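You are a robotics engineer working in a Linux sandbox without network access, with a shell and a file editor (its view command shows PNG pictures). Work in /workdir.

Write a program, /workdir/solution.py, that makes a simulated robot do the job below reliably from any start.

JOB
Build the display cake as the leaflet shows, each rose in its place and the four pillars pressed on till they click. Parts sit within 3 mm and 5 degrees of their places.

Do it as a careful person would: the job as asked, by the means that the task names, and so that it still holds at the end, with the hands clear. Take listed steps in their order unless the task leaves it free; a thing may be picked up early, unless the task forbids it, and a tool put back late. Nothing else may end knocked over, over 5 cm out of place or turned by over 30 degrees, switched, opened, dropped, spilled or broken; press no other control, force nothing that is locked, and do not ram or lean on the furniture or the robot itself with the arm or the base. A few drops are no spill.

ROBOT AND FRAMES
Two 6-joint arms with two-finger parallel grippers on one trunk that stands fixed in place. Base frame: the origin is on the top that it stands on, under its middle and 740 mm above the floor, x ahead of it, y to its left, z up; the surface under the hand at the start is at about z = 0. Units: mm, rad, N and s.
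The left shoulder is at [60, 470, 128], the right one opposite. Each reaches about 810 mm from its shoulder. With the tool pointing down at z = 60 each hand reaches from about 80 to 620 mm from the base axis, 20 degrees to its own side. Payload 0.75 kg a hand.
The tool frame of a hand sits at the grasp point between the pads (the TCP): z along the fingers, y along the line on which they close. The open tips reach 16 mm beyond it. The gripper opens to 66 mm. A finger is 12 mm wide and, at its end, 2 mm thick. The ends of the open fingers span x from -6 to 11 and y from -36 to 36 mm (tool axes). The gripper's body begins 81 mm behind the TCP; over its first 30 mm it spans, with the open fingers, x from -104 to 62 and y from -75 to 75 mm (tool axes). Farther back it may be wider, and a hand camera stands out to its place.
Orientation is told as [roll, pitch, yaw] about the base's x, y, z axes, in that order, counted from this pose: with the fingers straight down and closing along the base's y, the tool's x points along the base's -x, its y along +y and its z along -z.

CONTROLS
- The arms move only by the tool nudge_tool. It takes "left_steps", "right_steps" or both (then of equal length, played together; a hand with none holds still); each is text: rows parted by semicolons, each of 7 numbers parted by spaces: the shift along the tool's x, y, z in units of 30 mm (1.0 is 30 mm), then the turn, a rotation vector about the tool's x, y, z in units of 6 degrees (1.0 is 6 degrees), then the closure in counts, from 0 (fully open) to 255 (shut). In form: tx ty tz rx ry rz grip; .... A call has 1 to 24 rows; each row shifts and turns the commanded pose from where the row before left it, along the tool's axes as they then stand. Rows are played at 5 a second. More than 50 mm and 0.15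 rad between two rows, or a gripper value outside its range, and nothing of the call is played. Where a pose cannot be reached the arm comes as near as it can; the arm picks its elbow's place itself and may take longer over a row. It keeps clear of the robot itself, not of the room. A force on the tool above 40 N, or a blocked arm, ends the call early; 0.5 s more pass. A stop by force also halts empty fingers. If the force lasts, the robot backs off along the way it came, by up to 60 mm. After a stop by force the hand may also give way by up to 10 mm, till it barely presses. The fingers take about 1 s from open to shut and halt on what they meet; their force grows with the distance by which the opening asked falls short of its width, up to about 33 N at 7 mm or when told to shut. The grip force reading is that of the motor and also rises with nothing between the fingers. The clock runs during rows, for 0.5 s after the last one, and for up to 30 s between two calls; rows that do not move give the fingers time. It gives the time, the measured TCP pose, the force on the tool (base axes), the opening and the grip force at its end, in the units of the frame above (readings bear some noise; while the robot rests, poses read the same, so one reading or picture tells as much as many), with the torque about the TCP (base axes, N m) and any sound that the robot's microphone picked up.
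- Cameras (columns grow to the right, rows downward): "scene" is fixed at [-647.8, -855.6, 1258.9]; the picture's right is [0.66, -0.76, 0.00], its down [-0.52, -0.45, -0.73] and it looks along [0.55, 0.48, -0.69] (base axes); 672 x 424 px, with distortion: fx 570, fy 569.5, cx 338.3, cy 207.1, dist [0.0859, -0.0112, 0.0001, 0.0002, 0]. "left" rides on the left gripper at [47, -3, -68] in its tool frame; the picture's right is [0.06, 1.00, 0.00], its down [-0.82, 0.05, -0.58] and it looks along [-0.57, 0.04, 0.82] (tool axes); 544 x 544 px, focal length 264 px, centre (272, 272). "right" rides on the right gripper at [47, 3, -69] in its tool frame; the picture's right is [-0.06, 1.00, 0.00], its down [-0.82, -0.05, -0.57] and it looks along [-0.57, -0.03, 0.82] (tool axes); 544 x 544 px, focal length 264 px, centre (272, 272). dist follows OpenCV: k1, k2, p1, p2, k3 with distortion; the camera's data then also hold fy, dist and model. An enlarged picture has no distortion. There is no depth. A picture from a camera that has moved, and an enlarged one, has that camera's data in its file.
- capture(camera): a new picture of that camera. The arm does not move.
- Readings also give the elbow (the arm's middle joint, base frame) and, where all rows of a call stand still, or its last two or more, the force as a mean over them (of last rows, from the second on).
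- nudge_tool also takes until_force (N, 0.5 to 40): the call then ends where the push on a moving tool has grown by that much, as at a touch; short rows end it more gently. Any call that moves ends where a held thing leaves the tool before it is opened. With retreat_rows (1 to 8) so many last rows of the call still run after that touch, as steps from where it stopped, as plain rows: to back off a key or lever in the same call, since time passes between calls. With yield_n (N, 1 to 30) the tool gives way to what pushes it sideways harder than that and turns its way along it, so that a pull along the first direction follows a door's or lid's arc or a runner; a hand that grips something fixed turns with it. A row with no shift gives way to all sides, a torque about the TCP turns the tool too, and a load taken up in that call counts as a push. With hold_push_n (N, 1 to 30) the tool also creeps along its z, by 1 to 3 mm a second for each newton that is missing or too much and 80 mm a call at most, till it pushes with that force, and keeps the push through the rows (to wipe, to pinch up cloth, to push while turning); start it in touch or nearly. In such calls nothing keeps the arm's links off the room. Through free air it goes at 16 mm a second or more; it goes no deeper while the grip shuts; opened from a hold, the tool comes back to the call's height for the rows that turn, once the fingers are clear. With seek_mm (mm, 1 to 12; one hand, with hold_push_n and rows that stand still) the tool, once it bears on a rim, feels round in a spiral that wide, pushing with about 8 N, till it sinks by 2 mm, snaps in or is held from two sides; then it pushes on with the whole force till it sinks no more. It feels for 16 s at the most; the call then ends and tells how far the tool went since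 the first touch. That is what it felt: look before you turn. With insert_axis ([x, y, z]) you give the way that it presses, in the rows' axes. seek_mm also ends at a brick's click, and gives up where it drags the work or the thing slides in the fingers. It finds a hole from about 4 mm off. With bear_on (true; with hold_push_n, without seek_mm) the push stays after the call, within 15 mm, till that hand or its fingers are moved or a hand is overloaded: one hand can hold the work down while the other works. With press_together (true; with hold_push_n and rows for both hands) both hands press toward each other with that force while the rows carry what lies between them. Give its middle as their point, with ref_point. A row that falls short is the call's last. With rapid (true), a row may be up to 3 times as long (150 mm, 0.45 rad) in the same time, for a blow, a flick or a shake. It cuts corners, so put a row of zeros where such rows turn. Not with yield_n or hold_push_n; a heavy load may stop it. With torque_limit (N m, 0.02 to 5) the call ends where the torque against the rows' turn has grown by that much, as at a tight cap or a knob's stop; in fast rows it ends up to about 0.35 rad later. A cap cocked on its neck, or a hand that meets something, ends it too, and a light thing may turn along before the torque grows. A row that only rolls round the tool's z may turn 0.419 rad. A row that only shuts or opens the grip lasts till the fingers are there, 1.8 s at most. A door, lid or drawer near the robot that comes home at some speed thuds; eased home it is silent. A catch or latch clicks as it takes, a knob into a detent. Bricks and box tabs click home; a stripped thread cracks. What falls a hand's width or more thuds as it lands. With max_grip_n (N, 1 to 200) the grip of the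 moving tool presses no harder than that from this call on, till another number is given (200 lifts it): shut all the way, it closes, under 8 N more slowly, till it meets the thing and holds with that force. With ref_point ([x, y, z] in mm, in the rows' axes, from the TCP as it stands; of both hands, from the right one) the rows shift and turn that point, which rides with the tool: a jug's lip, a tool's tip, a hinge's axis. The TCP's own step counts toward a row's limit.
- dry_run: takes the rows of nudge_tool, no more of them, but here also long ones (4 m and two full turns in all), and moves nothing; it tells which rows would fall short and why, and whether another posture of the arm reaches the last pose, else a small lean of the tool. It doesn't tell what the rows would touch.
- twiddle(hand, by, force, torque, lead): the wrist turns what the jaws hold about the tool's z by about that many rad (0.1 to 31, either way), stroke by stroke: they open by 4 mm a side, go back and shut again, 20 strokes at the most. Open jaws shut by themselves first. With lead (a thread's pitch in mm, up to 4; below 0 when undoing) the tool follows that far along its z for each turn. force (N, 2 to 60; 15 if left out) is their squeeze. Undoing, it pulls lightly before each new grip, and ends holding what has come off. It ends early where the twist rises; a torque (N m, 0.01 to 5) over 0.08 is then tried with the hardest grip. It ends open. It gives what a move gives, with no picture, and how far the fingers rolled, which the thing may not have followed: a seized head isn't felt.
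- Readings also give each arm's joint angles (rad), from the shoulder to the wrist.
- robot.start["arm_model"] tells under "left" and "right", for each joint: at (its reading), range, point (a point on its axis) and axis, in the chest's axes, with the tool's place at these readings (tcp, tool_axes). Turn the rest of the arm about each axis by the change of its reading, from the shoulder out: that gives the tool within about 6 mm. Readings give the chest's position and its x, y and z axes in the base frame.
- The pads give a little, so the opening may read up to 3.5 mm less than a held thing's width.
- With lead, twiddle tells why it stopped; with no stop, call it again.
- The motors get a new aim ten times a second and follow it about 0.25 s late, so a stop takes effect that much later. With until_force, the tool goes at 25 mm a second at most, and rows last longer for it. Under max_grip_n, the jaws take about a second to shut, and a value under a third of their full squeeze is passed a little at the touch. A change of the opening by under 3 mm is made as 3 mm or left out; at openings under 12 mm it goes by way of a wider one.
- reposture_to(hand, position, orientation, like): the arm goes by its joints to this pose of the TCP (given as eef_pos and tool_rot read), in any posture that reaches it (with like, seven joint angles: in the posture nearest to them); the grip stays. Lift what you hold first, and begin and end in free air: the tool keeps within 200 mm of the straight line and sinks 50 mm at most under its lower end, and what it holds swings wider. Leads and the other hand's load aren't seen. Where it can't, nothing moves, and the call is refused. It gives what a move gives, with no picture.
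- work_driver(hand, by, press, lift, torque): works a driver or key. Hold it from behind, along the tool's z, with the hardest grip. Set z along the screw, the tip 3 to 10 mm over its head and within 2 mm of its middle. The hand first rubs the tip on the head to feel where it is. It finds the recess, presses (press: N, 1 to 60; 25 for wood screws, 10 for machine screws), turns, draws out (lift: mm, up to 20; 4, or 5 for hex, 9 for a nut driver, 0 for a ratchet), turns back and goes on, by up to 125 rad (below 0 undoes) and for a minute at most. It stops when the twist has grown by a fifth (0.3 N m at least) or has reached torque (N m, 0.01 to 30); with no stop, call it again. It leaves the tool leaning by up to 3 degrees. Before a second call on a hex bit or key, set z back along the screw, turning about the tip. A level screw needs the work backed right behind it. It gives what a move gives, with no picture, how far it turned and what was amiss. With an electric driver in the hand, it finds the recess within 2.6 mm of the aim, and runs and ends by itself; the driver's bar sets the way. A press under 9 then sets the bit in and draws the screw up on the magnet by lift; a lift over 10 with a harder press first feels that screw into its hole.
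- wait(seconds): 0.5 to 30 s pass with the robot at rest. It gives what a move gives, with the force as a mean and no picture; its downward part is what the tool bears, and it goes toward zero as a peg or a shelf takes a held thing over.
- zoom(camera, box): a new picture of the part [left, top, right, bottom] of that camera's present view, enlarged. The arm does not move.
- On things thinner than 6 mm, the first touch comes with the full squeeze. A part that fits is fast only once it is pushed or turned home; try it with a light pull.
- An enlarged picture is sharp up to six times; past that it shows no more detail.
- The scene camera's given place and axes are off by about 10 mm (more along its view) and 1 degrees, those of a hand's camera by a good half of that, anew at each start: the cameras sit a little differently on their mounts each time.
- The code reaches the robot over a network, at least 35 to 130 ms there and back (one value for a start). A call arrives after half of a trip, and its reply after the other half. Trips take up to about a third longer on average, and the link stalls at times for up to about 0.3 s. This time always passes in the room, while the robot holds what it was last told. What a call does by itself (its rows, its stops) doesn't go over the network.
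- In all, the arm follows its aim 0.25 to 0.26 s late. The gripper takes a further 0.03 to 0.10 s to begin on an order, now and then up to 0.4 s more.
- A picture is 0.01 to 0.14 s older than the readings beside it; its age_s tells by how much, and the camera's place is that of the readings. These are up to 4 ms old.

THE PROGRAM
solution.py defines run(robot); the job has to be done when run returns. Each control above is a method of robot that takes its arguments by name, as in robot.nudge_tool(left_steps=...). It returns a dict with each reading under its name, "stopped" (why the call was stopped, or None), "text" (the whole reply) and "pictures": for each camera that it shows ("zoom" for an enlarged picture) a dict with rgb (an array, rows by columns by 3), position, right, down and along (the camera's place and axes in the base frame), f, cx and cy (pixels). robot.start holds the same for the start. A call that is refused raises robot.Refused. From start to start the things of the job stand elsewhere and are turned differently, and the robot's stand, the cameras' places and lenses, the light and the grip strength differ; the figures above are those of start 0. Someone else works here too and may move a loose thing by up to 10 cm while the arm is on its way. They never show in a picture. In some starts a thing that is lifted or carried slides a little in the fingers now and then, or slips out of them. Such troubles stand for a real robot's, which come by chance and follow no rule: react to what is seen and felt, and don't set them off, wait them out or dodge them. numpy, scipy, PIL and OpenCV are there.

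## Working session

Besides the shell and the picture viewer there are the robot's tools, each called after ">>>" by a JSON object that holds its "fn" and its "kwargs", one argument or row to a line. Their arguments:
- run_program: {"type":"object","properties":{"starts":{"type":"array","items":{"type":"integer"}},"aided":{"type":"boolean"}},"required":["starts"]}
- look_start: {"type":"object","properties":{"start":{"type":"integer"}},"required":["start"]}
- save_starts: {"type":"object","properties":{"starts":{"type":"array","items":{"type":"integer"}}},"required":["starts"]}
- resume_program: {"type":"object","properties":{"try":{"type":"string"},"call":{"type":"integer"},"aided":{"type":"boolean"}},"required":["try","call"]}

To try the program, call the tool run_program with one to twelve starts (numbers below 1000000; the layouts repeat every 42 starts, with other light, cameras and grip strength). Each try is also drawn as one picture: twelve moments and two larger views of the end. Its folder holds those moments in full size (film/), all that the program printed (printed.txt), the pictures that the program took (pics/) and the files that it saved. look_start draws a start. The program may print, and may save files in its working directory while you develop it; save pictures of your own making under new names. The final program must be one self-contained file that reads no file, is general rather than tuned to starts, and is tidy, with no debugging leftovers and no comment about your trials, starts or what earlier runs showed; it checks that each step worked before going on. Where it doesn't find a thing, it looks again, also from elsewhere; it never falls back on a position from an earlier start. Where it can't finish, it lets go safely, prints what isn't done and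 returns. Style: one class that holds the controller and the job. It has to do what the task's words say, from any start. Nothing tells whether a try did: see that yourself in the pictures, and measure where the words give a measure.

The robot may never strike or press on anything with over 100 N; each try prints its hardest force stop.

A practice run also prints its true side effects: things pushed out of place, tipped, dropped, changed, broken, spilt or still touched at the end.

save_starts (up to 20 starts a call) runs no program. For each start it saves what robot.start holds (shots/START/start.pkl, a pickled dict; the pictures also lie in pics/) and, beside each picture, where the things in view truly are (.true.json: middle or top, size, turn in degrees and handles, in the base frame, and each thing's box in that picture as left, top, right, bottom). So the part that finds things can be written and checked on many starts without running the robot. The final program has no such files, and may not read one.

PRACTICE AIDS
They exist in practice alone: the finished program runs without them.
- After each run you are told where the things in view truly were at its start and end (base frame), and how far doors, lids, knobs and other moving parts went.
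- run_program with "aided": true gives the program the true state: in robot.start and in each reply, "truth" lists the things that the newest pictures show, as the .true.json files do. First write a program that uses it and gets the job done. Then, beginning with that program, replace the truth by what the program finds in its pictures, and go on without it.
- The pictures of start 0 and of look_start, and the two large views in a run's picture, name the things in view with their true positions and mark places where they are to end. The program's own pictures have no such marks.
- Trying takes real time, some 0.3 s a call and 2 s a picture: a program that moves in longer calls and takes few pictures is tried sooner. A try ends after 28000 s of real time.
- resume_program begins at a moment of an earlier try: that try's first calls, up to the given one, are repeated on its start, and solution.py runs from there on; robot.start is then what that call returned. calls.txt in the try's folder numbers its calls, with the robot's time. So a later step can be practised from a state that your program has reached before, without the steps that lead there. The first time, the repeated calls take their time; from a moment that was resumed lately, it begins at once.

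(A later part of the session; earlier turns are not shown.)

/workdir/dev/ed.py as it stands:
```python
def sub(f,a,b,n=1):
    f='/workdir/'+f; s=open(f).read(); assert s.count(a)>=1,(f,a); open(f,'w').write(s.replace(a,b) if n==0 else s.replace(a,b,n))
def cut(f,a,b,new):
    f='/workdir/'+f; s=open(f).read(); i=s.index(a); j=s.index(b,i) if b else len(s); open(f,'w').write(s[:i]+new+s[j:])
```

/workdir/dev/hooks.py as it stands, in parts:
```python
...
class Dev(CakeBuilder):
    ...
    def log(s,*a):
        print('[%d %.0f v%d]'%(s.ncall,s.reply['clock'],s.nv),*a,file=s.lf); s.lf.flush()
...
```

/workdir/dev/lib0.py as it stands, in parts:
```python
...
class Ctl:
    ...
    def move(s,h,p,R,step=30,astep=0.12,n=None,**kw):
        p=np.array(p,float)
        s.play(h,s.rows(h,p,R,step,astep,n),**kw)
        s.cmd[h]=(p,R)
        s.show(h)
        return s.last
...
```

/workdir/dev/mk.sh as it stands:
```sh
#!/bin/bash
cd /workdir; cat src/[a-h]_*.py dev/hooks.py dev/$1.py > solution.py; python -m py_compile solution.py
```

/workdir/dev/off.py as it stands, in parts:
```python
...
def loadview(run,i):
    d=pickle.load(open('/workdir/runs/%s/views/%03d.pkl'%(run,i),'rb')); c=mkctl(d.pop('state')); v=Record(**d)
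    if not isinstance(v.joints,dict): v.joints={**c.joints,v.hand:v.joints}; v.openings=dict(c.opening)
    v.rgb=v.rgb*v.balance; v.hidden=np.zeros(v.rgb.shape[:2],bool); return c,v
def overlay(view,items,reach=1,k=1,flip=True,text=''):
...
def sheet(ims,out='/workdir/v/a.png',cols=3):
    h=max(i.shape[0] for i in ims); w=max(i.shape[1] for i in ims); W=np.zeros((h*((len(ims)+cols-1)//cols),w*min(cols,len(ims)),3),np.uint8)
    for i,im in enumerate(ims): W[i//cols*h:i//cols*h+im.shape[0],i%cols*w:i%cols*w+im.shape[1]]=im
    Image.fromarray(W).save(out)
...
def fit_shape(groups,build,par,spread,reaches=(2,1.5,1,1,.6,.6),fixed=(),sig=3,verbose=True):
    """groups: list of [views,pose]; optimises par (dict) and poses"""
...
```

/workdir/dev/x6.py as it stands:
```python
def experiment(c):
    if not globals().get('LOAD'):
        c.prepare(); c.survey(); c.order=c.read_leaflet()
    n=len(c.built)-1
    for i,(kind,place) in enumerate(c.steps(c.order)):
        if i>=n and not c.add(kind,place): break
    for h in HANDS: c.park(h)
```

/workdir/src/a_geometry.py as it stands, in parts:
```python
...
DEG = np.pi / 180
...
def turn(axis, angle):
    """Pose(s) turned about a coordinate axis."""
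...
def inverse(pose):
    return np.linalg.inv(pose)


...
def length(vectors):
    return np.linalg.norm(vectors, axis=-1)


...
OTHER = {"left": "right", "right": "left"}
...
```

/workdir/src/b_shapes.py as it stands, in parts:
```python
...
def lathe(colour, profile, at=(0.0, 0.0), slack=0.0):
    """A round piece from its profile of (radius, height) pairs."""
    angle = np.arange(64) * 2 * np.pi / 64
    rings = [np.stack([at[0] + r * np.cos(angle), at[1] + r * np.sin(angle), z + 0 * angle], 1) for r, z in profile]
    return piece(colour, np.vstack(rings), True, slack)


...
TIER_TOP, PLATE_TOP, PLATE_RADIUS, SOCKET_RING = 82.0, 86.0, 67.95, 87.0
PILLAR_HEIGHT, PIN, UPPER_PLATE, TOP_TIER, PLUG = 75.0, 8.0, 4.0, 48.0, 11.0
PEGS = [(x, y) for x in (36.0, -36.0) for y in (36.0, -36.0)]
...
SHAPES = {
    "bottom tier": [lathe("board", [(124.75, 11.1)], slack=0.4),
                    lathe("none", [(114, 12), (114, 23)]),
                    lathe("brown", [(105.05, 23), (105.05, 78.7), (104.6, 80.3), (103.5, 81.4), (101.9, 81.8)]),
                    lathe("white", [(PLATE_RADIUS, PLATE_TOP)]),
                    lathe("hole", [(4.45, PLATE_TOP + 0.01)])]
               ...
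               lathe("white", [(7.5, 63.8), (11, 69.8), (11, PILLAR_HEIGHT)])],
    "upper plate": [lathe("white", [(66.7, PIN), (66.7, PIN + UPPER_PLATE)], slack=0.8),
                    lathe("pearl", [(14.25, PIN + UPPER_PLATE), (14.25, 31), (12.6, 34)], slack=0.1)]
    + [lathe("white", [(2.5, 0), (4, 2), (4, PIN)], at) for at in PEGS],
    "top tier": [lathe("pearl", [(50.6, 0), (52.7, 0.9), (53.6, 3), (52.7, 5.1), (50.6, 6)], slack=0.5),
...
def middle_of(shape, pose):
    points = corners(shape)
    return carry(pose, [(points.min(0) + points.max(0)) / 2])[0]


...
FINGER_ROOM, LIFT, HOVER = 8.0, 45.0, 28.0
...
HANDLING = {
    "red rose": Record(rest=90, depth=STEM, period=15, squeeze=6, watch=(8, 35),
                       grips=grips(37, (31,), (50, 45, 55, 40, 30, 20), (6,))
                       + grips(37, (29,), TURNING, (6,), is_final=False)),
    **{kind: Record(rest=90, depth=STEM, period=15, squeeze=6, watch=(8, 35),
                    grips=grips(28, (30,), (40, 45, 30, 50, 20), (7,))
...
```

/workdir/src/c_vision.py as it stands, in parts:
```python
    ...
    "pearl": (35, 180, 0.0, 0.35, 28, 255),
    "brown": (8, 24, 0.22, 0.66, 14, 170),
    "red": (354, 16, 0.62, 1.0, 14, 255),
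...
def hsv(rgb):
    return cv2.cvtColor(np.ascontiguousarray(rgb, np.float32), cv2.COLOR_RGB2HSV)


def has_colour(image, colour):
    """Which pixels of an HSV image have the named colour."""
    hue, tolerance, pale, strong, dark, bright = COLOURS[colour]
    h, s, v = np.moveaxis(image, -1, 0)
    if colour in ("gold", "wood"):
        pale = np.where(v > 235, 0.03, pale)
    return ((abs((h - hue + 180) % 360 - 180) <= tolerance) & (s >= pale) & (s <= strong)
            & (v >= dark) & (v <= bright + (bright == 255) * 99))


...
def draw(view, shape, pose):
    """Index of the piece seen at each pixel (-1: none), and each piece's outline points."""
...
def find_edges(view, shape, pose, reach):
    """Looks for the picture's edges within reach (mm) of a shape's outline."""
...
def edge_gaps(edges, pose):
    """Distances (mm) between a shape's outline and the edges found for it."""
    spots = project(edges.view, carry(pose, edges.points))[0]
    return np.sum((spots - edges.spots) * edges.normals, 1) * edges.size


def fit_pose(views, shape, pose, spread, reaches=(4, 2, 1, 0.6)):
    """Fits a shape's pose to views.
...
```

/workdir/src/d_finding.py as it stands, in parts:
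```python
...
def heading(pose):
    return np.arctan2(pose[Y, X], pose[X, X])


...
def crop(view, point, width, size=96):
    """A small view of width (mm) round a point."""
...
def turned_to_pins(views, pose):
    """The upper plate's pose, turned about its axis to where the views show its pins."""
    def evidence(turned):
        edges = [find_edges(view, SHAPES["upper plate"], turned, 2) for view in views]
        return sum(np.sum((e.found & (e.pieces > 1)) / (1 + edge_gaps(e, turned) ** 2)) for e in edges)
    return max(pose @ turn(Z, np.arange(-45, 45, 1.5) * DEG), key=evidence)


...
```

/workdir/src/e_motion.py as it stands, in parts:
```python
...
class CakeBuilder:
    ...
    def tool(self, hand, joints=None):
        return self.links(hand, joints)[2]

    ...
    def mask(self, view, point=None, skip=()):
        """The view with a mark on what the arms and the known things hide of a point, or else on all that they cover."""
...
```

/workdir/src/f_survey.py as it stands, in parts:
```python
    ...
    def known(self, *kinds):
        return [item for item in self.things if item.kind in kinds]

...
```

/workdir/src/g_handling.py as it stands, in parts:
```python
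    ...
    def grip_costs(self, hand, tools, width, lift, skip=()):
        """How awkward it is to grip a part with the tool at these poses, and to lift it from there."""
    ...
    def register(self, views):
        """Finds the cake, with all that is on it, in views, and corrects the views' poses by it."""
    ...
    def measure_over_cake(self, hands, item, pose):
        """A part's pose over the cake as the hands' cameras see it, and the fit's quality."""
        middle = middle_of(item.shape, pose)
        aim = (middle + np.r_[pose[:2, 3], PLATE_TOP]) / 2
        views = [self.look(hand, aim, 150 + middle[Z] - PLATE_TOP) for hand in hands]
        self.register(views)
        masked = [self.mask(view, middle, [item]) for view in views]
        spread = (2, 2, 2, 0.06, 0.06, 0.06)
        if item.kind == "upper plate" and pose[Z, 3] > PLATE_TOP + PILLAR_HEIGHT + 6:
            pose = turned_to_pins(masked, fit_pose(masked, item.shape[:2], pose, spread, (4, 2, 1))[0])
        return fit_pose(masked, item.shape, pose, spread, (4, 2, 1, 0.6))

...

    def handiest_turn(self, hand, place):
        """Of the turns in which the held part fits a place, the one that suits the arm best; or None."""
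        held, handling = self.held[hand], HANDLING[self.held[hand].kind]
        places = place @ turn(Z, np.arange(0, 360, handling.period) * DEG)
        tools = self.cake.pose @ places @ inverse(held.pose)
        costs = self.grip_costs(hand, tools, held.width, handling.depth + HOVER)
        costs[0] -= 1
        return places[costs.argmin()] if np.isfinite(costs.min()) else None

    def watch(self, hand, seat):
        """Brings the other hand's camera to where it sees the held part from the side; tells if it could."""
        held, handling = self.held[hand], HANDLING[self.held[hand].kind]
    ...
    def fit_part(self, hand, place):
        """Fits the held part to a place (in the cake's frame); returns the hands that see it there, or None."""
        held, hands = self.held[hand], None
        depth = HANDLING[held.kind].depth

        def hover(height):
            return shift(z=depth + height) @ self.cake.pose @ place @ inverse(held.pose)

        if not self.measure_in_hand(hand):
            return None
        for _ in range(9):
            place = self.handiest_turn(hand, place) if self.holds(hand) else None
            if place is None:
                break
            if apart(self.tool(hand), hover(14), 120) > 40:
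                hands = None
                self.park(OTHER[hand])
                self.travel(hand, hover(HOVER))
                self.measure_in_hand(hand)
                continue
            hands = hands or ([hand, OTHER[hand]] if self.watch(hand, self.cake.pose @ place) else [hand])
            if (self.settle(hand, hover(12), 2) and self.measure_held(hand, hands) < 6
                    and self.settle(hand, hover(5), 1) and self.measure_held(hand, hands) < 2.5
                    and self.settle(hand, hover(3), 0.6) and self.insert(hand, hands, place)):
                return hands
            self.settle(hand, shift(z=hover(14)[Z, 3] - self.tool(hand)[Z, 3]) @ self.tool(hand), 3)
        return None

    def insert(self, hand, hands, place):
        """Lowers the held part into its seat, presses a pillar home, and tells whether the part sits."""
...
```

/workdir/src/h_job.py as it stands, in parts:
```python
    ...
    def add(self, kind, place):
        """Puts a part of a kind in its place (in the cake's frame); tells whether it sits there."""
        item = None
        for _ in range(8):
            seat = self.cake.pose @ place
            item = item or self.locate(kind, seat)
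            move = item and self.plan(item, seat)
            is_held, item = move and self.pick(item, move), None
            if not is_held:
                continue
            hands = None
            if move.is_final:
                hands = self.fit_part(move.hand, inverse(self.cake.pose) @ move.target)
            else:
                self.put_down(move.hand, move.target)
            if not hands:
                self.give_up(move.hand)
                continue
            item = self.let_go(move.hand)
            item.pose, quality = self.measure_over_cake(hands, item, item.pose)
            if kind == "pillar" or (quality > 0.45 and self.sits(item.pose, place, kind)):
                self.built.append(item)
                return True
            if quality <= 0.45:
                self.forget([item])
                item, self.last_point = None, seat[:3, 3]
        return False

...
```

```bash
cd /workdir; cat dev/off.py; ls runs/020_start1 runs/020_start1/film | head -50; grep -n "over cake" runs/020_start3/log.txt | sed -n '/upper/,$p' | head; sed -n 224,250p runs/020_start3/log.txt | cut -c1-220
```

```text
import sys,pickle,glob,json,time
exec(''.join(open(f).read() for f in sorted(glob.glob('/workdir/src/[a-h]_*.py'))))
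np.set_printoptions(precision=2,suppress=True,linewidth=200)
from PIL import Image
def mkview(P):
    return Record(pose=camera_pose(P),f=P['f'],centre=np.array([P['cx'],P['cy']]),rgb=P['rgb'].astype(np.float32),hidden=np.zeros(P['rgb'].shape[:2],bool))
def mkctl(state):
    for t in state['things']+[h for h in state['held'].values() if h]:
        if t.kind in SHAPES: t.shape=SHAPES[t.kind]
    state.setdefault('claim',dict.fromkeys(HANDS)); state.setdefault('built',[state['cake']])
    c=CakeBuilder.__new__(CakeBuilder); vars(c).update(state); c.robot=Record(start=pickle.load(open('/workdir/shots/0/start.pkl','rb'))); return c
def loadview(run,i):
    d=pickle.load(open('/workdir/runs/%s/views/%03d.pkl'%(run,i),'rb')); c=mkctl(d.pop('state')); v=Record(**d)
    if not isinstance(v.joints,dict): v.joints={**c.joints,v.hand:v.joints}; v.openings=dict(c.opening)
    v.rgb=v.rgb*v.balance; v.hidden=np.zeros(v.rgb.shape[:2],bool); return c,v
def overlay(view,items,reach=1,k=1,flip=True,text=''):
    im=cv2.resize(np.clip(view.rgb,0,255).astype(np.uint8),None,fx=k,fy=k,interpolation=cv2.INTER_AREA if k<1 else cv2.INTER_CUBIC)
    hid=cv2.resize(view.hidden.astype(np.uint8),None,fx=k,fy=k)>0
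    im[hid&~ndimage.binary_erosion(hid)]=(80,80,255)
    for shape,pose in items:
        e=find_edges(view,shape,pose,reach); u=project(view,carry(pose,e.points))[0]; g=edge_gaps(e,pose)
        for p,f,gg,n in zip(u,e.found,g,0.2*reach+0.3*e.size+e.slack):
            cv2.circle(im,tuple(int(v) for v in (p*k-.5)*16),14,(0,255,0) if f and abs(gg)<2*n else (255,0,255) if f else (255,255,0),-1,cv2.LINE_AA,4)
    im=np.ascontiguousarray(im[::-1,::-1] if flip else im); cv2.putText(im,str(text),(3,14),0,.45,(255,255,0),1); return im
def sheet(ims,out='/workdir/v/a.png',cols=3):
    h=max(i.shape[0] for i in ims); w=max(i.shape[1] for i in ims); W=np.zeros((h*((len(ims)+cols-1)//cols),w*min(cols,len(ims)),3),np.uint8)
    for i,im in enumerate(ims): W[i//cols*h:i//cols*h+im.shape[0],i%cols*w:i%cols*w+im.shape[1]]=im
    Image.fromarray(W).save(out)
def sup_gaps(e,shape,pose):
    g=np.zeros(len(e.points))
    for i in set(e.pieces):
        m=e.pieces==i; u=project(e.view,carry(pose,shape[i].points))[0]
        g[m]=((e.normals[m]@u.T).max(1)-np.sum(e.spots[m]*e.normals[m],1))*e.size[m]
    return g
def fit_shape(groups,build,par,spread,reaches=(2,1.5,1,1,.6,.6),fixed=(),sig=3,verbose=True):
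    """groups: list of [views,pose]; optimises par (dict) and poses"""
    keys=[k for k in par if k not in fixed]; p0=dict(par); spread=np.array(spread,float); org=[g[1] for g in groups]; st=[np.zeros(6) for g in groups]
    def P(i,x):
        m=shift(*org[i][:3,3]); return m@twist(x*spread)@inverse(m)@org[i]
    for reach in reaches:
        sh=build(par); shs=[build({**par,k:par[k]+1e-2}) for k in keys]
        H=np.eye(len(keys))/sig**2; g=np.array([par[k]-p0[k] for k in keys])/sig**2; back=[]; meds=[]
        for i,(views,_) in enumerate(groups):
            E=[find_edges(v,sh,P(i,st[i]),reach) for v in views]; N=[.2*reach+.3*e.size+e.slack for e in E]
            res=lambda s,x:np.concatenate([(sup_gaps(e,s,P(i,x))/n)[e.found] for e,n in zip(E,N)])
            r=res(sh,st[i])
            J=np.stack([(res(sh,st[i]+d)-r)/1e-4 for d in np.eye(6)*1e-4]+[(res(s,st[i])-r)/1e-2 for s in shs],1)
            w=1/(1+r**2); A=J.T@(J*w[:,None]); b=J.T@(w*r); A[:6,:6]+=np.eye(6); b[:6]+=st[i]
            Ai=np.linalg.inv(A[:6,:6]); H+=A[6:,6:]-A[6:,:6]@Ai@A[:6,6:]; g+=b[6:]-A[6:,:6]@Ai@b[:6]; back.append((Ai,A[:6,6:],b[:6]))
            meds.append(np.median(abs(np.concatenate([(sup_gaps(e,sh,P(i,st[i]))/e.size)[e.found] for e in E]))))
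        dx=-np.linalg.solve(H,g)
        for k,v in zip(keys,dx): par[k]+=v
        for i,(Ai,B,b) in enumerate(back):
            st[i]=st[i]-Ai@(b+B@dx); groups[i][1]=P(i,st[i])
    if verbose: print(' '.join('%s=%.2f(%.2f)'%(k,par[k],s) for k,s in zip(keys,np.sqrt(np.diag(np.linalg.inv(H))))),'| med px %.2f'%np.median(meds))
    return par
runs/020_start1:
cal.pkl
calls.txt
end.pkl
film
film.png
log.txt
pics
printed.txt
solution.py
step1.pkl
step2.pkl
step3.pkl
step4.pkl
step5.pkl
step6.pkl
step7.pkl
step8.pkl
step9.pkl
survey.pkl
trace.pkl
views

runs/020_start1/film:
00_0s.png
01_36s.png
02_71s.png
03_135s.png
04_188s.png
05_298s.png
06_413s.png
07_564s.png
08_734s.png
09_911s.png
10_1069s.png
11_1224s.png
[756 944 v158] ===== upper plate
[764 956 v160]   found upper plate [ 369.4 -382.6   -0.1] tilt 0.3 az -169 head -3.0
[764 956 v160] inspect [ 369.4 -382.6   -0.1] tilt 0.3 az -169 head -3.0 
[766 958 v160] plan ('right', True, 0.1, 'grip', '[-1.8 -1.8 32.4] tilt 155.0 az 45 head -135.0', 'target', '[295.8 -55.5 153. ] tilt 0.0 az 95 head 14.2') 
[776 968 v161] pick (True, 27.1, 33.3) 
[778 969 v162] in hand 0.66 moved [ 0.3 -0.9  0.4 -0.2  0.5 -0.6] open 27.1
[782 977 v163] in hand 0.80 moved [-0.   0.1  0.1  0.1 -0.1 -0.4] open 27.1
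[783 981 v163] watch True 
[789 985 v165] over cake q=0.71 at [ 1.6 -1.  18.8] lean [-0.5  0.2] head 18.5 surprise [ 0.   0.   0.   0.1 -0.1  3.7] cake moved [-0.4  1.2  0. ]
[794 989 v167] over cake q=0.55 at [-0.1  0.7 13.3] lean [0.4 0.6] head 14.8 surprise [-0.1 -0.2 -0.1 -0.8  0.4 -0.2] cake moved [-0.  -0.4 -0.1]
[804 997 v167] lower (7.3, array([ 1.2,  1.8,  7.3,  1. , -0.6, -0.7]), array([ 2.4,  3.5, 10.3])) 
[804 997 v167] insert False 
[809 1000 v169] over cake q=0.77 at [-0.  -1.1 22.4] lean [1.8 1.3] head 15.5 surprise [-1.1 -0.5  0.2 -0.9  2.4  0.8] cake moved [-0.2 -0.   0. ]
[819 1008 v171] over cake q=0.54 at [ 0.5  1.3 11.8] lean [-0.1  0. ] head 14.8 surprise [ 0.7  0.3 -0.2  0.  -0.1 -0.3] cake moved [ 0.5 -0.3  0. ]
[828 1015 v171] lower (8.3, array([ 1.1,  1.8,  8.3,  0.7, -0.2,  0.1]), array([0.1, 0.8, 7.5])) 
[828 1015 v171] insert False 
[833 1019 v173] over cake q=0.74 at [-0.5 -0.4 21. ] lean [0.3 0.8] head 15.3 surprise [-0.6 -0.6  0.1 -0.7  0.5  0.4] cake moved [-0.   0.4  0. ]
[837 1021 v175] over cake q=0.63 at [ 0.2  0.2 13.5] lean [-0.  -0.1] head 14.9 surprise [ 0.3  0.3 -0.3  0.1  0.1 -0.1] cake moved [ 0.   0.1 -0. ]
[843 1026 v175] lower (0.1, array([-0.4, -0.4,  0.1, -0.2,  0.1,  0.1]), array([-0.5,  0.6,  0.3])) 
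[846 1028 v177] over cake q=0.83 at [-0.6 -0.7  0.6] lean [ 0.2 -0. ] head 16.5 surprise [-0.6 -0.3  0.5  0.2 -0.   1.3] cake moved [-0.2 -0.3 -0.2]
[846 1028 v177] insert True 
[846 1028 v177] fit_part ['right', 'left'] 
[851 1032 v179] over cake q=0.86 at [-0.6 -0.5  0.5] lean [ 0.1 -0.1] head 16.4 surprise [ 0.3  0.2 -0.1  0.  -0.1  0. ] cake moved [0.2 0.1 0. ]
[854 1037 v179] plan ('right', True, 0.0, 'grip', '[-1.8 -1.8 32.4] tilt 155.0 az 45 head -135.0', 'target', '[295.8 -54.6 153. ] tilt 0.0 az 70 head 14.1') 
[862 1045 v180] pick (True, 27.1, 33.0) 
[864 1046 v181] in hand 0.83 moved [ 1.2  0.5 -0.   0.  -0.1  0.3] open 27.1
[865 1050 v181] watch True 
```

```bash
cd /workdir; python3 - <<'E'
import json,glob
for k in range(20):
    f=glob.glob(f'shots/{k}/pics/*scene*.true.json')[0]
    d=json.load(open(f))
    if k==0: print(json.dumps(d)[:1500])
    T=d if isinstance(d,list) else d.get('things',d)
    print(k,[(t['name'],t.get('turn_deg',t.get('turned',t.get('turn')))) for t in T if 'plate' in t['name'] or 'cake' in t['name'] or 'tier' in t['name'] or 'topper' in t['name']])
E
cat > dev/t30.py <<'E'
exec(open('/workdir/dev/off.py').read())
ims=[]
for i in (149,150,156,157,158,159):
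    c,v=loadview('020_start1',i)
    ims.append(np.clip(v.rgb,0,255).astype(np.uint8)[::-1,::-1])
sheet(ims,cols=3)
E
python3 dev/t30.py
```

```text
{"time_s": 0.0, "things": [{"name": "bottom tier", "centre": [300.0, 0.0, 49.0], "size": [250.0, 246.0, 98.0], "yaw": -90.0, "tilt": 0, "foot_top_z": [0.0, 98.0], "box": [292, 179, 373, 250]}, {"name": "red paste rose", "centre": [493.0, 217.0, 18.0], "size": [37.0, 37.0, 43.0], "yaw": -178.0, "tilt": 90, "foot_top_z": [-6.0, 43.0], "box": [318, 154, 330, 165]}, {"name": "pink paste rose", "centre": [93.0, 335.0, 18.0], "size": [28.0, 28.0, 36.0], "yaw": 123.0, "tilt": 0, "foot_top_z": [0.0, 36.0], "box": [204, 197, 213, 208]}, {"name": "yellow paste rose", "centre": [392.0, 319.0, 18.0], "size": [28.0, 28.0, 36.0], "yaw": 120.0, "tilt": 0, "foot_top_z": [0.0, 36.0], "box": [276, 154, 285, 165]}, {"name": "white paste rose", "centre": [113.0, 167.0, 18.0], "size": [28.0, 28.0, 36.0], "yaw": 11.0, "tilt": 0, "foot_top_z": [0.0, 36.0], "box": [246, 218, 256, 228]}, {"name": "upper plate", "centre": [375.0, -215.0, 17.0], "size": [134.0, 134.0, 34.0], "yaw": -90.0, "tilt": 0, "foot_top_z": [0.0, 34.0], "box": [381, 226, 427, 255]}, {"name": "top tier", "centre": [381.0, 208.0, 24.0], "size": [100.0, 100.0, 48.0], "yaw": -85.0, "tilt": 0, "foot_top_z": [0.0, 48.0], "box": [286, 159, 319, 189]}, {"name": "heart topper", "centre": [441.0, 396.0, 31.0], "size": [45.0, 42.0, 62.0], "yaw": -65.0, "tilt": 0, "foot_top_z": [0.0, 62.0], "box": [268, 133, 282, 151]}, {"name": "cake pillar", "centre": [118.0, -69.0, 11.0], "size": [24.0, 24.0, 75.0], "yaw": 83.0, "tilt": 91, "foot_top_z": 
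0 [('bottom tier', None), ('upper plate', None), ('top tier', None), ('heart topper', None), ('cake pillar', None), ('cake pillar', None), ('cake pillar', None), ('cake pillar', None), ('display cake leaflet', None)]
1 [('bottom tier', None), ('upper plate', None), ('top tier', None), ('heart topper', None), ('cake pillar', None), ('cake pillar', None), ('cake pillar', None), ('cake pillar', None), ('display cake leaflet', None)]
2 [('bottom tier', None), ('upper plate', None), ('top tier', None), ('heart topper', None), ('cake pillar', None), ('cake pillar', None), ('cake pillar', None), ('cake pillar', None), ('display cake leaflet', None)]
3 [('bottom tier', None), ('upper plate', None), ('top tier', None), ('heart topper', None), ('cake pillar', None), ('cake pillar', None), ('cake pillar', None), ('cake pillar', None), ('display cake leaflet', None)]
4 [('bottom tier', None), ('upper plate', None), ('top tier', None), ('heart topper', None), ('cake pillar', None), ('cake pillar', None), ('cake pillar', None), ('cake pillar', None), ('display cake leaflet', None)]
5 [('bottom tier', None), ('upper plate', None), ('top tier', None), ('heart topper', None), ('cake pillar', None), ('cake pillar', None), ('cake pillar', None), ('cake pillar', None), ('display cake leaflet', None)]
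6 [('bottom tier', None), ('upper plate', None), ('top tier', None), ('heart topper', None), ('cake pillar', None), ('cake pillar', None), ('cake pillar', None), ('cake pillar', None), ('display cake leaflet', None)]
7 [('bottom tier', None), ('upper plate', None), ('top tier', None), ('heart topper', None), ('cake pillar', None), ('cake pillar', None), ('cake pillar', None), ('cake pillar', None), ('display cake leaflet', None)]
8 [('bottom tier', None), ('upper plate', None), ('top tier', None), ('heart topper', None), ('cake pillar', None), ('cake pillar', None), ('cake pillar', None), ('cake pillar', None), ('display cake leaflet', None)]
9 [('bottom tier', None), ('upper plate', None), ('top tier', None), ('heart topper', None), ('cake pillar', None), ('cake pillar', None), ('cake pillar', None), ('cake pillar', None), ('display cake leaflet', None)]
10 [('bottom tier', None), ('upper plate', None), ('top tier', None), ('heart topper', None), ('cake pillar', None), ('cake pillar', None), ('cake pillar', None), ('cake pillar', None), ('display cake leaflet', None)]Traceback (most recent call last):
  File "<stdin>", line 3, in <module>
IndexError: list index out of range
```

```bash
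cd /workdir; python3 - <<'E'
import json,glob
for k in range(20):
    f=glob.glob(f'shots/{k}/pics/*scene*.true.json')
    if not f: continue
    T=json.load(open(f[0]))['things']
    print(k,[(t['name'],t['yaw']) for t in T if 'plate' in t['name'] or 'tier' in t['name'] or 'topper' in t['name']])
E
```

```text
0 [('bottom tier', -90.0), ('upper plate', -90.0), ('top tier', -85.0), ('heart topper', -65.0)]
1 [('bottom tier', -90.0), ('upper plate', -90.0), ('top tier', -85.0), ('heart topper', 144.0)]
2 [('bottom tier', -91.0), ('upper plate', -104.0), ('top tier', -4.0), ('heart topper', 73.0)]
3 [('bottom tier', -90.0), ('upper plate', -90.0), ('top tier', -21.0), ('heart topper', -6.0)]
4 [('bottom tier', -90.0), ('upper plate', -90.0), ('top tier', 3.0), ('heart topper', 102.0)]
5 [('bottom tier', -91.0), ('upper plate', -75.0), ('top tier', 114.0), ('heart topper', -73.0)]
6 [('bottom tier', -90.0), ('upper plate', -90.0), ('top tier', -90.0), ('heart topper', 151.0)]
7 [('bottom tier', -87.0), ('upper plate', -104.0), ('top tier', 13.0), ('heart topper', -46.0)]
8 [('bottom tier', -90.0), ('upper plate', -97.0), ('top tier', -90.0), ('heart topper', 115.0)]
9 [('bottom tier', -92.0), ('upper plate', 7.0), ('top tier', -88.0), ('heart topper', -63.0)]
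10 [('bottom tier', -90.0), ('upper plate', -91.0), ('top tier', -94.0), ('heart topper', -159.0)]
12 [('bottom tier', -90.0), ('upper plate', -87.0), ('top tier', -82.0), ('heart topper', -42.0)]
13 [('bottom tier', -85.0), ('upper plate', -148.0), ('top tier', 20.0), ('heart topper', -105.0)]
14 [('bottom tier', -90.0), ('upper plate', -89.0), ('top tier', -175.0), ('heart topper', 39.0)]
15 [('bottom tier', -90.0), ('upper plate', -123.0), ('top tier', -89.0), ('heart topper', 48.0)]
16 [('bottom tier', -90.0), ('upper plate', -90.0), ('top tier', 60.0), ('heart topper', 96.0)]
17 [('bottom tier', -90.0), ('upper plate', -173.0), ('top tier', -90.0), ('heart topper', 126.0)]
18 [('bottom tier', -90.0), ('upper plate', -90.0), ('top tier', -92.0), ('heart topper', -31.0)]
19 [('bottom tier', -90.0), ('upper plate', -84.0), ('top tier', -69.0), ('heart topper', -21.0)]
```

View /workdir/v/a.png

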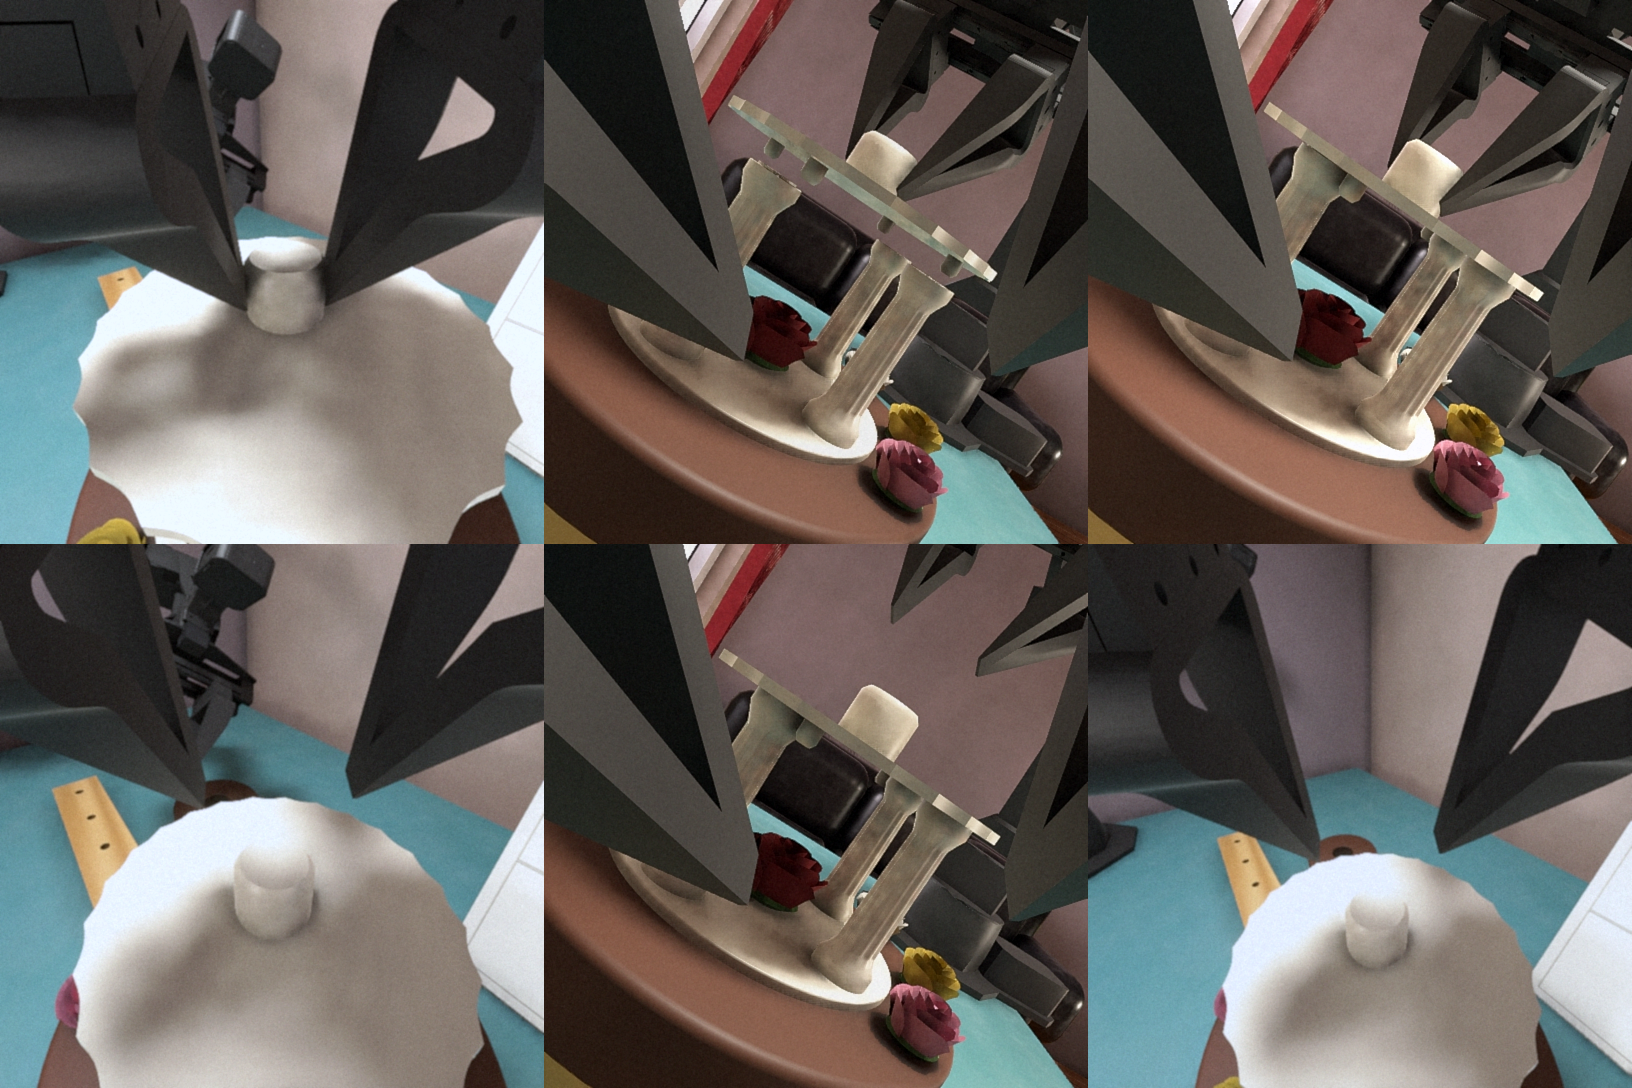

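```bash
cd /workdir; cat > dev/t31.py <<'E'
exec(open('/workdir/dev/off.py').read())
groups=[]; ims=[]
for run,ids in (('020_start1',(147,149,151,153,161,163,171,173)),('020_start3',(163,165,167,169,171,173))):
    for i in ids:
        vs=[]
        for j in (i,i+1):
            c,v=loadview(run,j); vs.append(v)
        held=c.held['right']; pose=c.tool('right')@held.pose
        c.register(vs); m=[c.mask(v,middle_of(held.shape,pose),[held]) for v in vs]
        sp=(2,2,2,.06,.06,.06)
        p=turned_to_pins(m,fit_pose(m,held.shape[:2],pose,sp,(4,2,1))[0]); p,q=fit_pose(m,held.shape,p,sp,(4,2,1,.6))
        groups.append([m,p])
def build(p):
    return [lathe("white", [(p['R'], PIN), (p['R'], PIN + p['T'])], slack=0.8),
            lathe("pearl", [(p['B'], PIN + p['T']), (p['B'], p['h1']), (p['B2'], p['h2'])], slack=0.1)]+[lathe("white", [(p['r0'], p['z0']), (p['r1'], p['z1']), (p['r1'], PIN)], np.array(at)/36*p['d']) for at in PEGS]
par=dict(R=66.7,T=4,B=14.25,h1=31,B2=12.6,h2=34,r0=2.5,z0=0,r1=4,z1=2,d=36)
par=fit_shape(groups,build,par,(2,2,2,.06,.06,.06),sig=1)
for m,p in groups[1:2]+groups[5:6]+groups[9:10]:
    v=m[1]; s=crop(v,p[:3,3]+(0,0,8),150,600); ims.append(overlay(s,[(build(par),p)],.6))
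sheet(ims,cols=3)
E
python3 dev/t31.py
```

```text
R=66.95(0.07) T=4.36(0.09) B=14.20(0.05) h1=31.00(1.00) B2=14.58(0.07) h2=34.05(0.08) r0=2.60(0.08) z0=0.20(0.08) r1=3.99(0.03) z1=2.00(1.00) d=36.05(0.03) | med px 0.54
```

View /workdir/v/a.png

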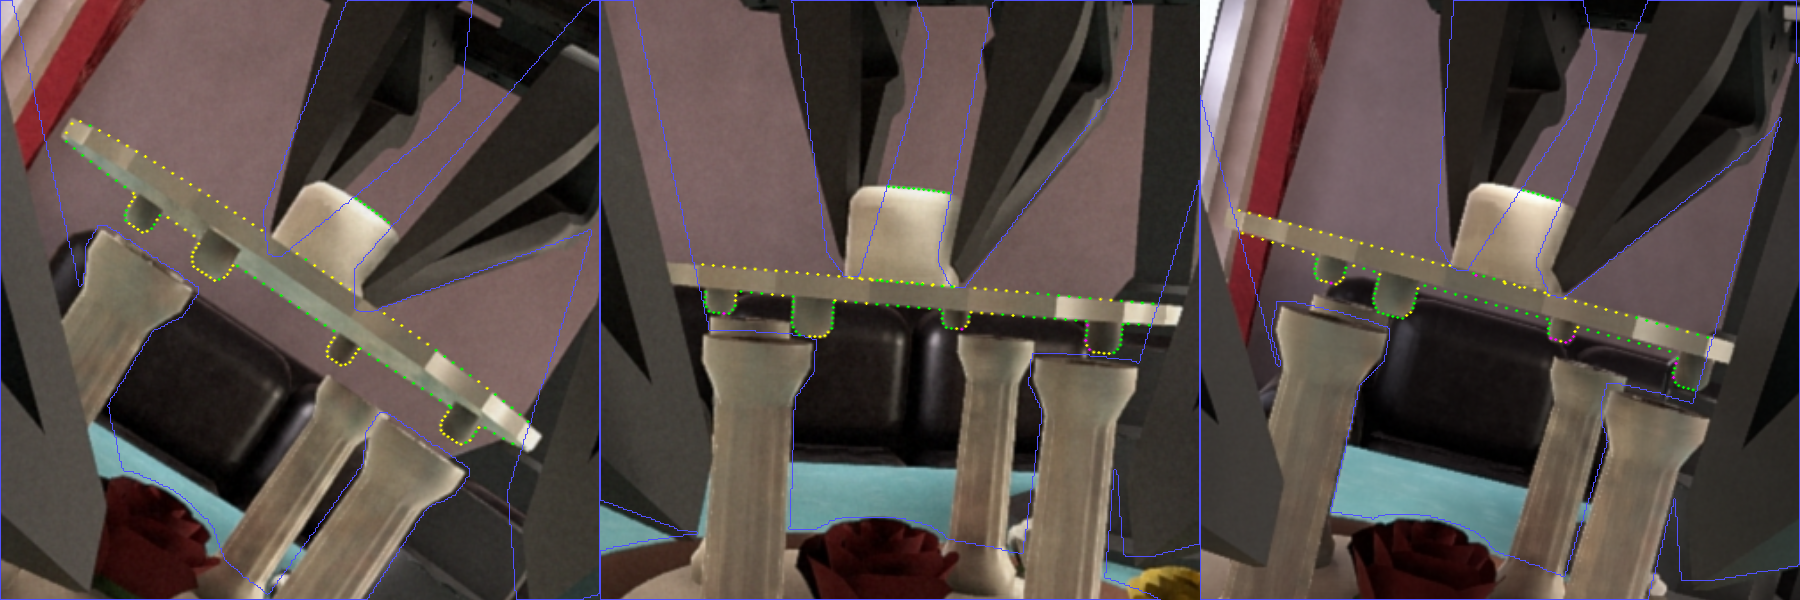

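```bash
cd /workdir; cat > dev/t32.py <<'E'
exec(open('/workdir/dev/off.py').read())
import re
for run in ('020_start1','020_start3','020_start5','020_start13'):
    L=open(f'runs/{run}/log.txt').read().split('===== upper plate')[1]
    ids=[int(m.group(1))-2 for m in re.finditer(r' v(\d+)\] over cake q=\S+ at \[\s*\S+\s+\S+\s+(\S+)\s*\]',L) if float(m.group(2))>9][:6]
    acc={0:[],2:[]}
    for i in ids:
        vs=[]
        for j in (i,i+1):
            c,v=loadview(run,j); vs.append(v)
        held=c.held['right'] or c.held['left']; pose=c.tool(vs[0].hand)@held.pose
        c.register(vs); m=[c.mask(v,middle_of(held.shape,pose),[held]) for v in vs]
        sp=(2,2,2,.06,.06,.06)
        p=turned_to_pins(m,fit_pose(m,held.shape[:2],pose,sp,(4,2,1))[0]); p,q=fit_pose(m,held.shape,p,sp,(4,2,1,.6))
        lab=draw(m[1],held.shape,p)[0]; t=hsv(m[1].rgb)
        for k,mask in ((0,lab==0),(2,lab>=2)):
            acc[k].append(t[ndimage.binary_erosion(mask)&~m[1].hidden])
        print(run,i,'q %.2f head %.1f'%(q,heading(inverse(c.cake.pose)@p)/DEG),end=' | ')
    print()
    for k in acc:
        a=np.vstack(acc[k]); print(k,len(a),np.percentile(a,[2,10,50,90,98],axis=0).T.round(2).tolist())
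E
python3 dev/t32.py
```

```text
020_start1 147 q 0.73 head 17.9 | 020_start1 149 q 0.69 head 14.8 | 020_start1 151 q 0.72 head 14.8 | 020_start1 153 q 0.65 head 16.3 | 020_start1 161 q 0.68 head 15.3 | 020_start1 163 q 0.68 head 15.1 | 
0 31638 [[28.88, 34.56, 42.66, 84.29, 94.33], [0.1, 0.12, 0.2, 0.26, 0.28], [105.09, 112.03, 134.65, 161.59, 225.04]]
2 7181 [[26.8, 33.31, 44.28, 59.47, 69.74], [0.13, 0.16, 0.22, 0.29, 0.33], [47.59, 59.48, 83.28, 115.0, 139.78]]
020_start3 163 q 0.71 head 18.5 | 020_start3 165 q 0.53 head 14.7 | 020_start3 167 q 0.77 head 15.5 | 020_start3 169 q 0.54 head -9.2 | 020_start3 171 q 0.74 head 15.3 | 020_start3 173 q 0.64 head 14.9 | 
0 22144 [[21.26, 33.24, 39.6, 61.36, 348.18], [0.11, 0.14, 0.2, 0.26, 0.29], [86.88, 99.87, 121.84, 161.79, 190.75]]
2 6242 [[22.83, 32.36, 44.73, 81.49, 354.9], [0.11, 0.14, 0.19, 0.26, 0.3], [26.96, 58.92, 83.89, 112.85, 139.81]]
020_start5 142 q 0.90 head 43.6 | 020_start5 144 q 0.91 head 30.0 | 020_start5 146 q 0.92 head 30.3 | 020_start5 154 q 0.74 head 28.8 | 020_start5 156 q 0.87 head 30.4 | 020_start5 164 q 0.88 head 29.7 | 
0 22735 [[53.53, 63.08, 95.25, 204.15, 320.14], [0.03, 0.05, 0.08, 0.11, 0.12], [101.57, 117.66, 139.78, 246.38, 267.69]]
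2 4787 [[52.08, 68.04, 98.02, 138.05, 155.25], [0.05, 0.07, 0.1, 0.12, 0.14], [73.41, 87.49, 109.61, 135.76, 151.85]]
020_start13 142 q 0.77 head 106.5 | 020_start13 145 q 0.79 head 75.1 | 020_start13 147 q 0.85 head 74.9 | 020_start13 149 q 0.79 head 74.2 | 020_start13 151 q 0.80 head 75.1 | 020_start13 153 q 0.84 head 75.4 | 
0 19142 [[73.62, 116.68, 172.51, 192.97, 207.34], [0.03, 0.05, 0.09, 0.13, 0.17], [58.45, 66.74, 89.69, 138.62, 159.22]]
2 5577 [[67.88, 101.48, 158.41, 197.09, 220.5], [0.03, 0.05, 0.09, 0.14, 0.17], [40.04, 50.31, 70.54, 101.78, 128.99]]
```

```bash
cd /workdir; python3 - <<'E'
import sys; sys.path.insert(0,'dev')
from ed import sub
sub('src/c_vision.py','''    "brown": (8''','''    "ivory": (40, 40, 0.0, 0.4, 22, 255),
    "brown": (8''')
sub('src/c_vision.py','''    return ((abs((h - hue + 180) % 360 - 180) <= tolerance) & (s >= pale) & (s <= strong)
''','''    if colour == "ivory":
        tolerance = np.where(s < 0.22, 180, tolerance)
    return ((abs((h - hue + 180) % 360 - 180) <= tolerance) & (s >= pale) & (s <= strong)
''')
sub('src/b_shapes.py','''[lathe("white", [(66.7, PIN), (66.7, PIN + UPPER_PLATE)], slack=0.8),
                    lathe("pearl", [(14.25, PIN + UPPER_PLATE), (14.25, 31), (12.6, 34)], slack=0.1)]
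    + [lathe("white", [(2.5, 0)''','''[lathe("ivory", [(66.8, PIN), (66.8, PIN + UPPER_PLATE)], slack=0.8),
                    lathe("pearl", [(14.25, PIN + UPPER_PLATE), (14.25, 32), (13, 34)], slack=0.1)]
    + [lathe("ivory", [(2.5, 0)''')
E
cat > dev/t32.py <<'E'
exec(open('/workdir/dev/off.py').read())
import re
def evidence(views,turned,reach=2):
    edges = [find_edges(view, SHAPES["upper plate"], turned, reach) for view in views]
    return sum(np.sum((e.found & (e.pieces > 1)) / (1 + (edge_gaps(e, turned)/0.5) ** 2)) for e in edges)
for run in sys.argv[1:]:
    L=open(f'runs/{run}/log.txt').read().split('===== upper plate')[1].split('=====')[0]
    ids=[(int(m.group(1))-2,float(m.group(2))) for m in re.finditer(r' v(\d+)\] over cake q=\S+ at \[\s*\S+\s+\S+\s+(\S+)\s*\]',L)][:10]
    for i,z in ids:
        vs=[]
        for j in (i,i+1):
            c,v=loadview(run,j); vs.append(v)
        held=c.held['right'] or c.held['left']
        if held: pose=c.tool(vs[0].hand)@held.pose
        else: held=c.known('upper plate')[0]; pose=held.pose
        c.register(vs); m=[c.mask(v,middle_of(held.shape,pose),[held]) for v in vs]
        sp=(2,2,2,.06,.06,.06)
        p=fit_pose(m,held.shape[:2],pose,sp,(4,2,1))[0]
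        an=np.arange(-45,45,1.5); ev=np.array([evidence(m,p@turn(Z,a*DEG)) for a in an]); b=ev.argmax()
        far=abs((an-an[b]+45)%90-45)>7
        h=lambda a:(heading(inverse(c.cake.pose)@p)/DEG+a)%90
        print(run[4:],i,'z',z,'best %.0f at %.0f, second %.0f at %.0f'%(ev[b],h(an[b]),ev[far].max(),h(an[far][ev[far].argmax()])))
E
python3 dev/t32.py 020_start1 020_start3 020_start5 020_start13
```

```text
start1 147 z 19.5 best 24 at 18, second 11 at 25
start1 149 z 12.9 best 23 at 14, second 8 at 35
start1 151 z 21.2 best 16 at 15, second 11 at 24
start1 153 z 14.1 best 22 at 15, second 10 at 24
start1 155 z 1.4 best 8 at 17, second 8 at 48
start1 157 z 1.1 best 8 at 16, second 8 at 43
start1 161 z 17.9 best 23 at 16, second 16 at 24
start1 163 z 10.5 best 27 at 15, second 15 at 25
start1 165 z 1.2 best 4 at 17, second 4 at 46
start1 167 z 0.6 best 5 at 16, second 4 at 46
start3 163 z 18.8 best 22 at 19, second 12 at 28
start3 165 z 13.3 best 19 at 15, second 10 at 60
start3 167 z 22.4 best 22 at 16, second 7 at 87
start3 169 z 11.8 best 17 at 14, second 10 at 62
start3 171 z 21.0 best 23 at 15, second 8 at 25
start3 173 z 13.5 best 25 at 15, second 11 at 61
start3 175 z 0.6 best 6 at 17, second 4 at 36
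start3 177 z 0.5 best 5 at 28, second 5 at 16
start3 181 z 21.5 best 32 at 16, second 15 at 25
start3 183 z 12.2 best 26 at 15, second 10 at 23
start5 142 z 19.9 best 25 at 44, second 12 at 53
start5 144 z 20.1 best 27 at 30, second 11 at 21
start5 146 z 12.2 best 22 at 30, second 9 at 15
start5 148 z 0.8 best 10 at 30, second 6 at 39
start5 150 z 0.7 best 10 at 30, second 6 at 39
start5 154 z 20.8 best 15 at 28, second 10 at 81
start5 156 z 12.7 best 20 at 31, second 13 at 13
start5 158 z 0.8 best 7 at 30, second 5 at 39
start5 160 z 0.7 best 9 at 30, second 5 at 40
start5 164 z 18.0 best 23 at 29, second 9 at 20
start13 142 z 21.8 best 29 at 16, second 15 at 25
start13 145 z 17.6 best 23 at 75, second 10 at 66
start13 147 z 12.4 best 20 at 74, second 8 at 56
start13 149 z 19.5 best 18 at 75, second 11 at 64
start13 151 z 13.4 best 21 at 75, second 8 at 49
start13 153 z 20.4 best 21 at 75, second 11 at 66
start13 155 z 13.5 best 25 at 75, second 9 at 65
start13 157 z 0.6 best 7 at 51, second 5 at 43
start13 159 z 0.4 best 6 at 71, second 5 at 52
start13 163 z 21.3 best 18 at 73, second 6 at 19
```

```bash
cd /workdir; python3 - <<'E'
import sys; sys.path.insert(0,'dev')
from ed import sub
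sub('src/d_finding.py','(1 + edge_gaps(e, turned) ** 2)','(1 + 4 * edge_gaps(e, turned) ** 2)')
sub('src/g_handling.py','pose[Z, 3] > PLATE_TOP + PILLAR_HEIGHT + 6:','pose[Z, 3] > PLATE_TOP + PILLAR_HEIGHT + 1:')
sub('src/g_handling.py','''    def handiest_turn(self, hand, place):
        """Of the turns in which the held part fits a place, the one that suits the arm best; or None."""
        held, handling = self.held[hand], HANDLING[self.held[hand].kind]
        places = place @ turn(Z, np.arange(0, 360, handling.period) * DEG)
        tools = self.cake.pose @ places @ inverse(held.pose)
        costs = self.grip_costs(hand, tools, held.width, handling.depth + HOVER)
        costs[0] -= 1
''','''    def handiest_turn(self, hand, place):
        """Of the turns in which the held part fits a place, the one that suits the arm best; or None.

        Once the part is over the cake, it is turned only for a clear gain.
        """
        held, handling = self.held[hand], HANDLING[self.held[hand].kind]
        places = place @ turn(Z, np.arange(0, 360, handling.period) * DEG)
        tools = self.cake.pose @ places @ inverse(held.pose)
        costs = self.grip_costs(hand, tools, held.width, handling.depth + HOVER)
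        costs[0] -= length((tools[0] - self.tool(hand))[:2, 3]) < 40
''')
sub('src/g_handling.py','''            hands = hands or ([hand, OTHER[hand]] if self.watch(hand, self.cake.pose @ place) else [hand])
''','''            hands = hands or ([hand, OTHER[hand]] if self.watch(hand, self.cake.pose @ place) else [hand])
            if held.kind == "upper plate" and hands == [hand]:
                hands = None
                continue
''')
sub('src/h_job.py','self.fit_part(move.hand, inverse(self.cake.pose) @ move.target)','self.fit_part(move.hand, place)')
E
sed -i '1i LOAD="/workdir/runs/020_start1/step9.pkl"' dev/x6.py; cp dev/x6.py dev/x9.py; sed -i 1d dev/x6.py; dev/mk.sh x9; grep -n "SAVED step9" runs/020_start*/log.txt; sed -n 643,644p runs/020_start1/calls.txt | cut -c1-150
```

```text
runs/020_start1/log.txt:203:[641 874 v142] SAVED step9
runs/020_start13/log.txt:196:[621 834 v137] SAVED step9
runs/020_start3/log.txt:223:[756 944 v158] SAVED step9
runs/020_start5/log.txt:198:[653 866 v137] SAVED step9
643 879.2 s nudge_tool
644 882.6 s nudge_tool
```

>>> {"fn": "resume_program", "kwargs": {
  "try": "020_start1",
  "call": 641
}}

```text
start 1: the program ran to its end; ended at 1076 s after 166 calls; force stops 0; side effects: none; picture: runs/021_start1/film.png
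truly, at the start (base frame, mm): bottom tier middle [350.0, -50.0, 49.0], turned -90.0 degrees; red paste rose middle [488.0, 269.0, 18.0], turned -63.0 degrees; pink paste rose middle [169.0, 143.0, 18.0], turned 45.0 degrees; yellow paste rose middle [394.0, 309.0, 18.0], turned -60.0 degrees; white paste rose middle [572.0, 100.0, 18.0], turned -11.0 degrees; upper plate middle [422.0, -259.0, 17.0], turned -90.0 degrees; top tier middle [440.0, 158.0, 24.0], turned -85.0 degrees; heart topper middle [390.0, 400.0, 31.0], turned 144.0 degrees; cake pillar middle [160.0, -191.0, 11.0], turned -5.0 degrees; cake pillar middle [294.0, -335.0, 11.0], turned 45.0 degrees; cake pillar middle [281.0, -262.0, 11.0], turned 15.0 degrees; cake pillar middle [361.0, -449.0, 11.0], turned 50.0 degrees; flower block middle [320.0, 225.0, 12.0], turned -90.0 degrees; display cake leaflet middle [608.0, -287.0, 133.0], turned -89.0 degrees
truly, at the end (base frame, mm): bottom tier middle [347.0, -51.0, 49.0], turned -91.0 degrees; red paste rose middle [347.0, -51.0, 92.0], turned 164.0 degrees; pink paste rose middle [280.0, 5.0, 84.0], turned 139.0 degrees; yellow paste rose middle [261.0, -48.0, 84.0], turned 177.0 degrees; white paste rose middle [278.0, -102.0, 84.0], turned 8.0 degrees; upper plate middle [347.0, -51.0, 170.0], turned -92.0 degrees; top tier middle [346.0, -51.0, 189.0], turned -101.0 degrees; heart topper middle [345.0, -51.0, 232.0], turned 88.0 degrees; cake pillar middle [312.0, -14.0, 124.0], turned -78.0 degrees; cake pillar middle [310.0, -86.0, 124.0], turned -77.0 degrees; cake pillar middle [382.0, -88.0, 124.0], turned -45.0 degrees; display cake leaflet middle [608.0, -287.0, 133.0], turned -89.0 degrees; flower block middle [320.0, 225.0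, 12.0], turned -90.0 degrees
```

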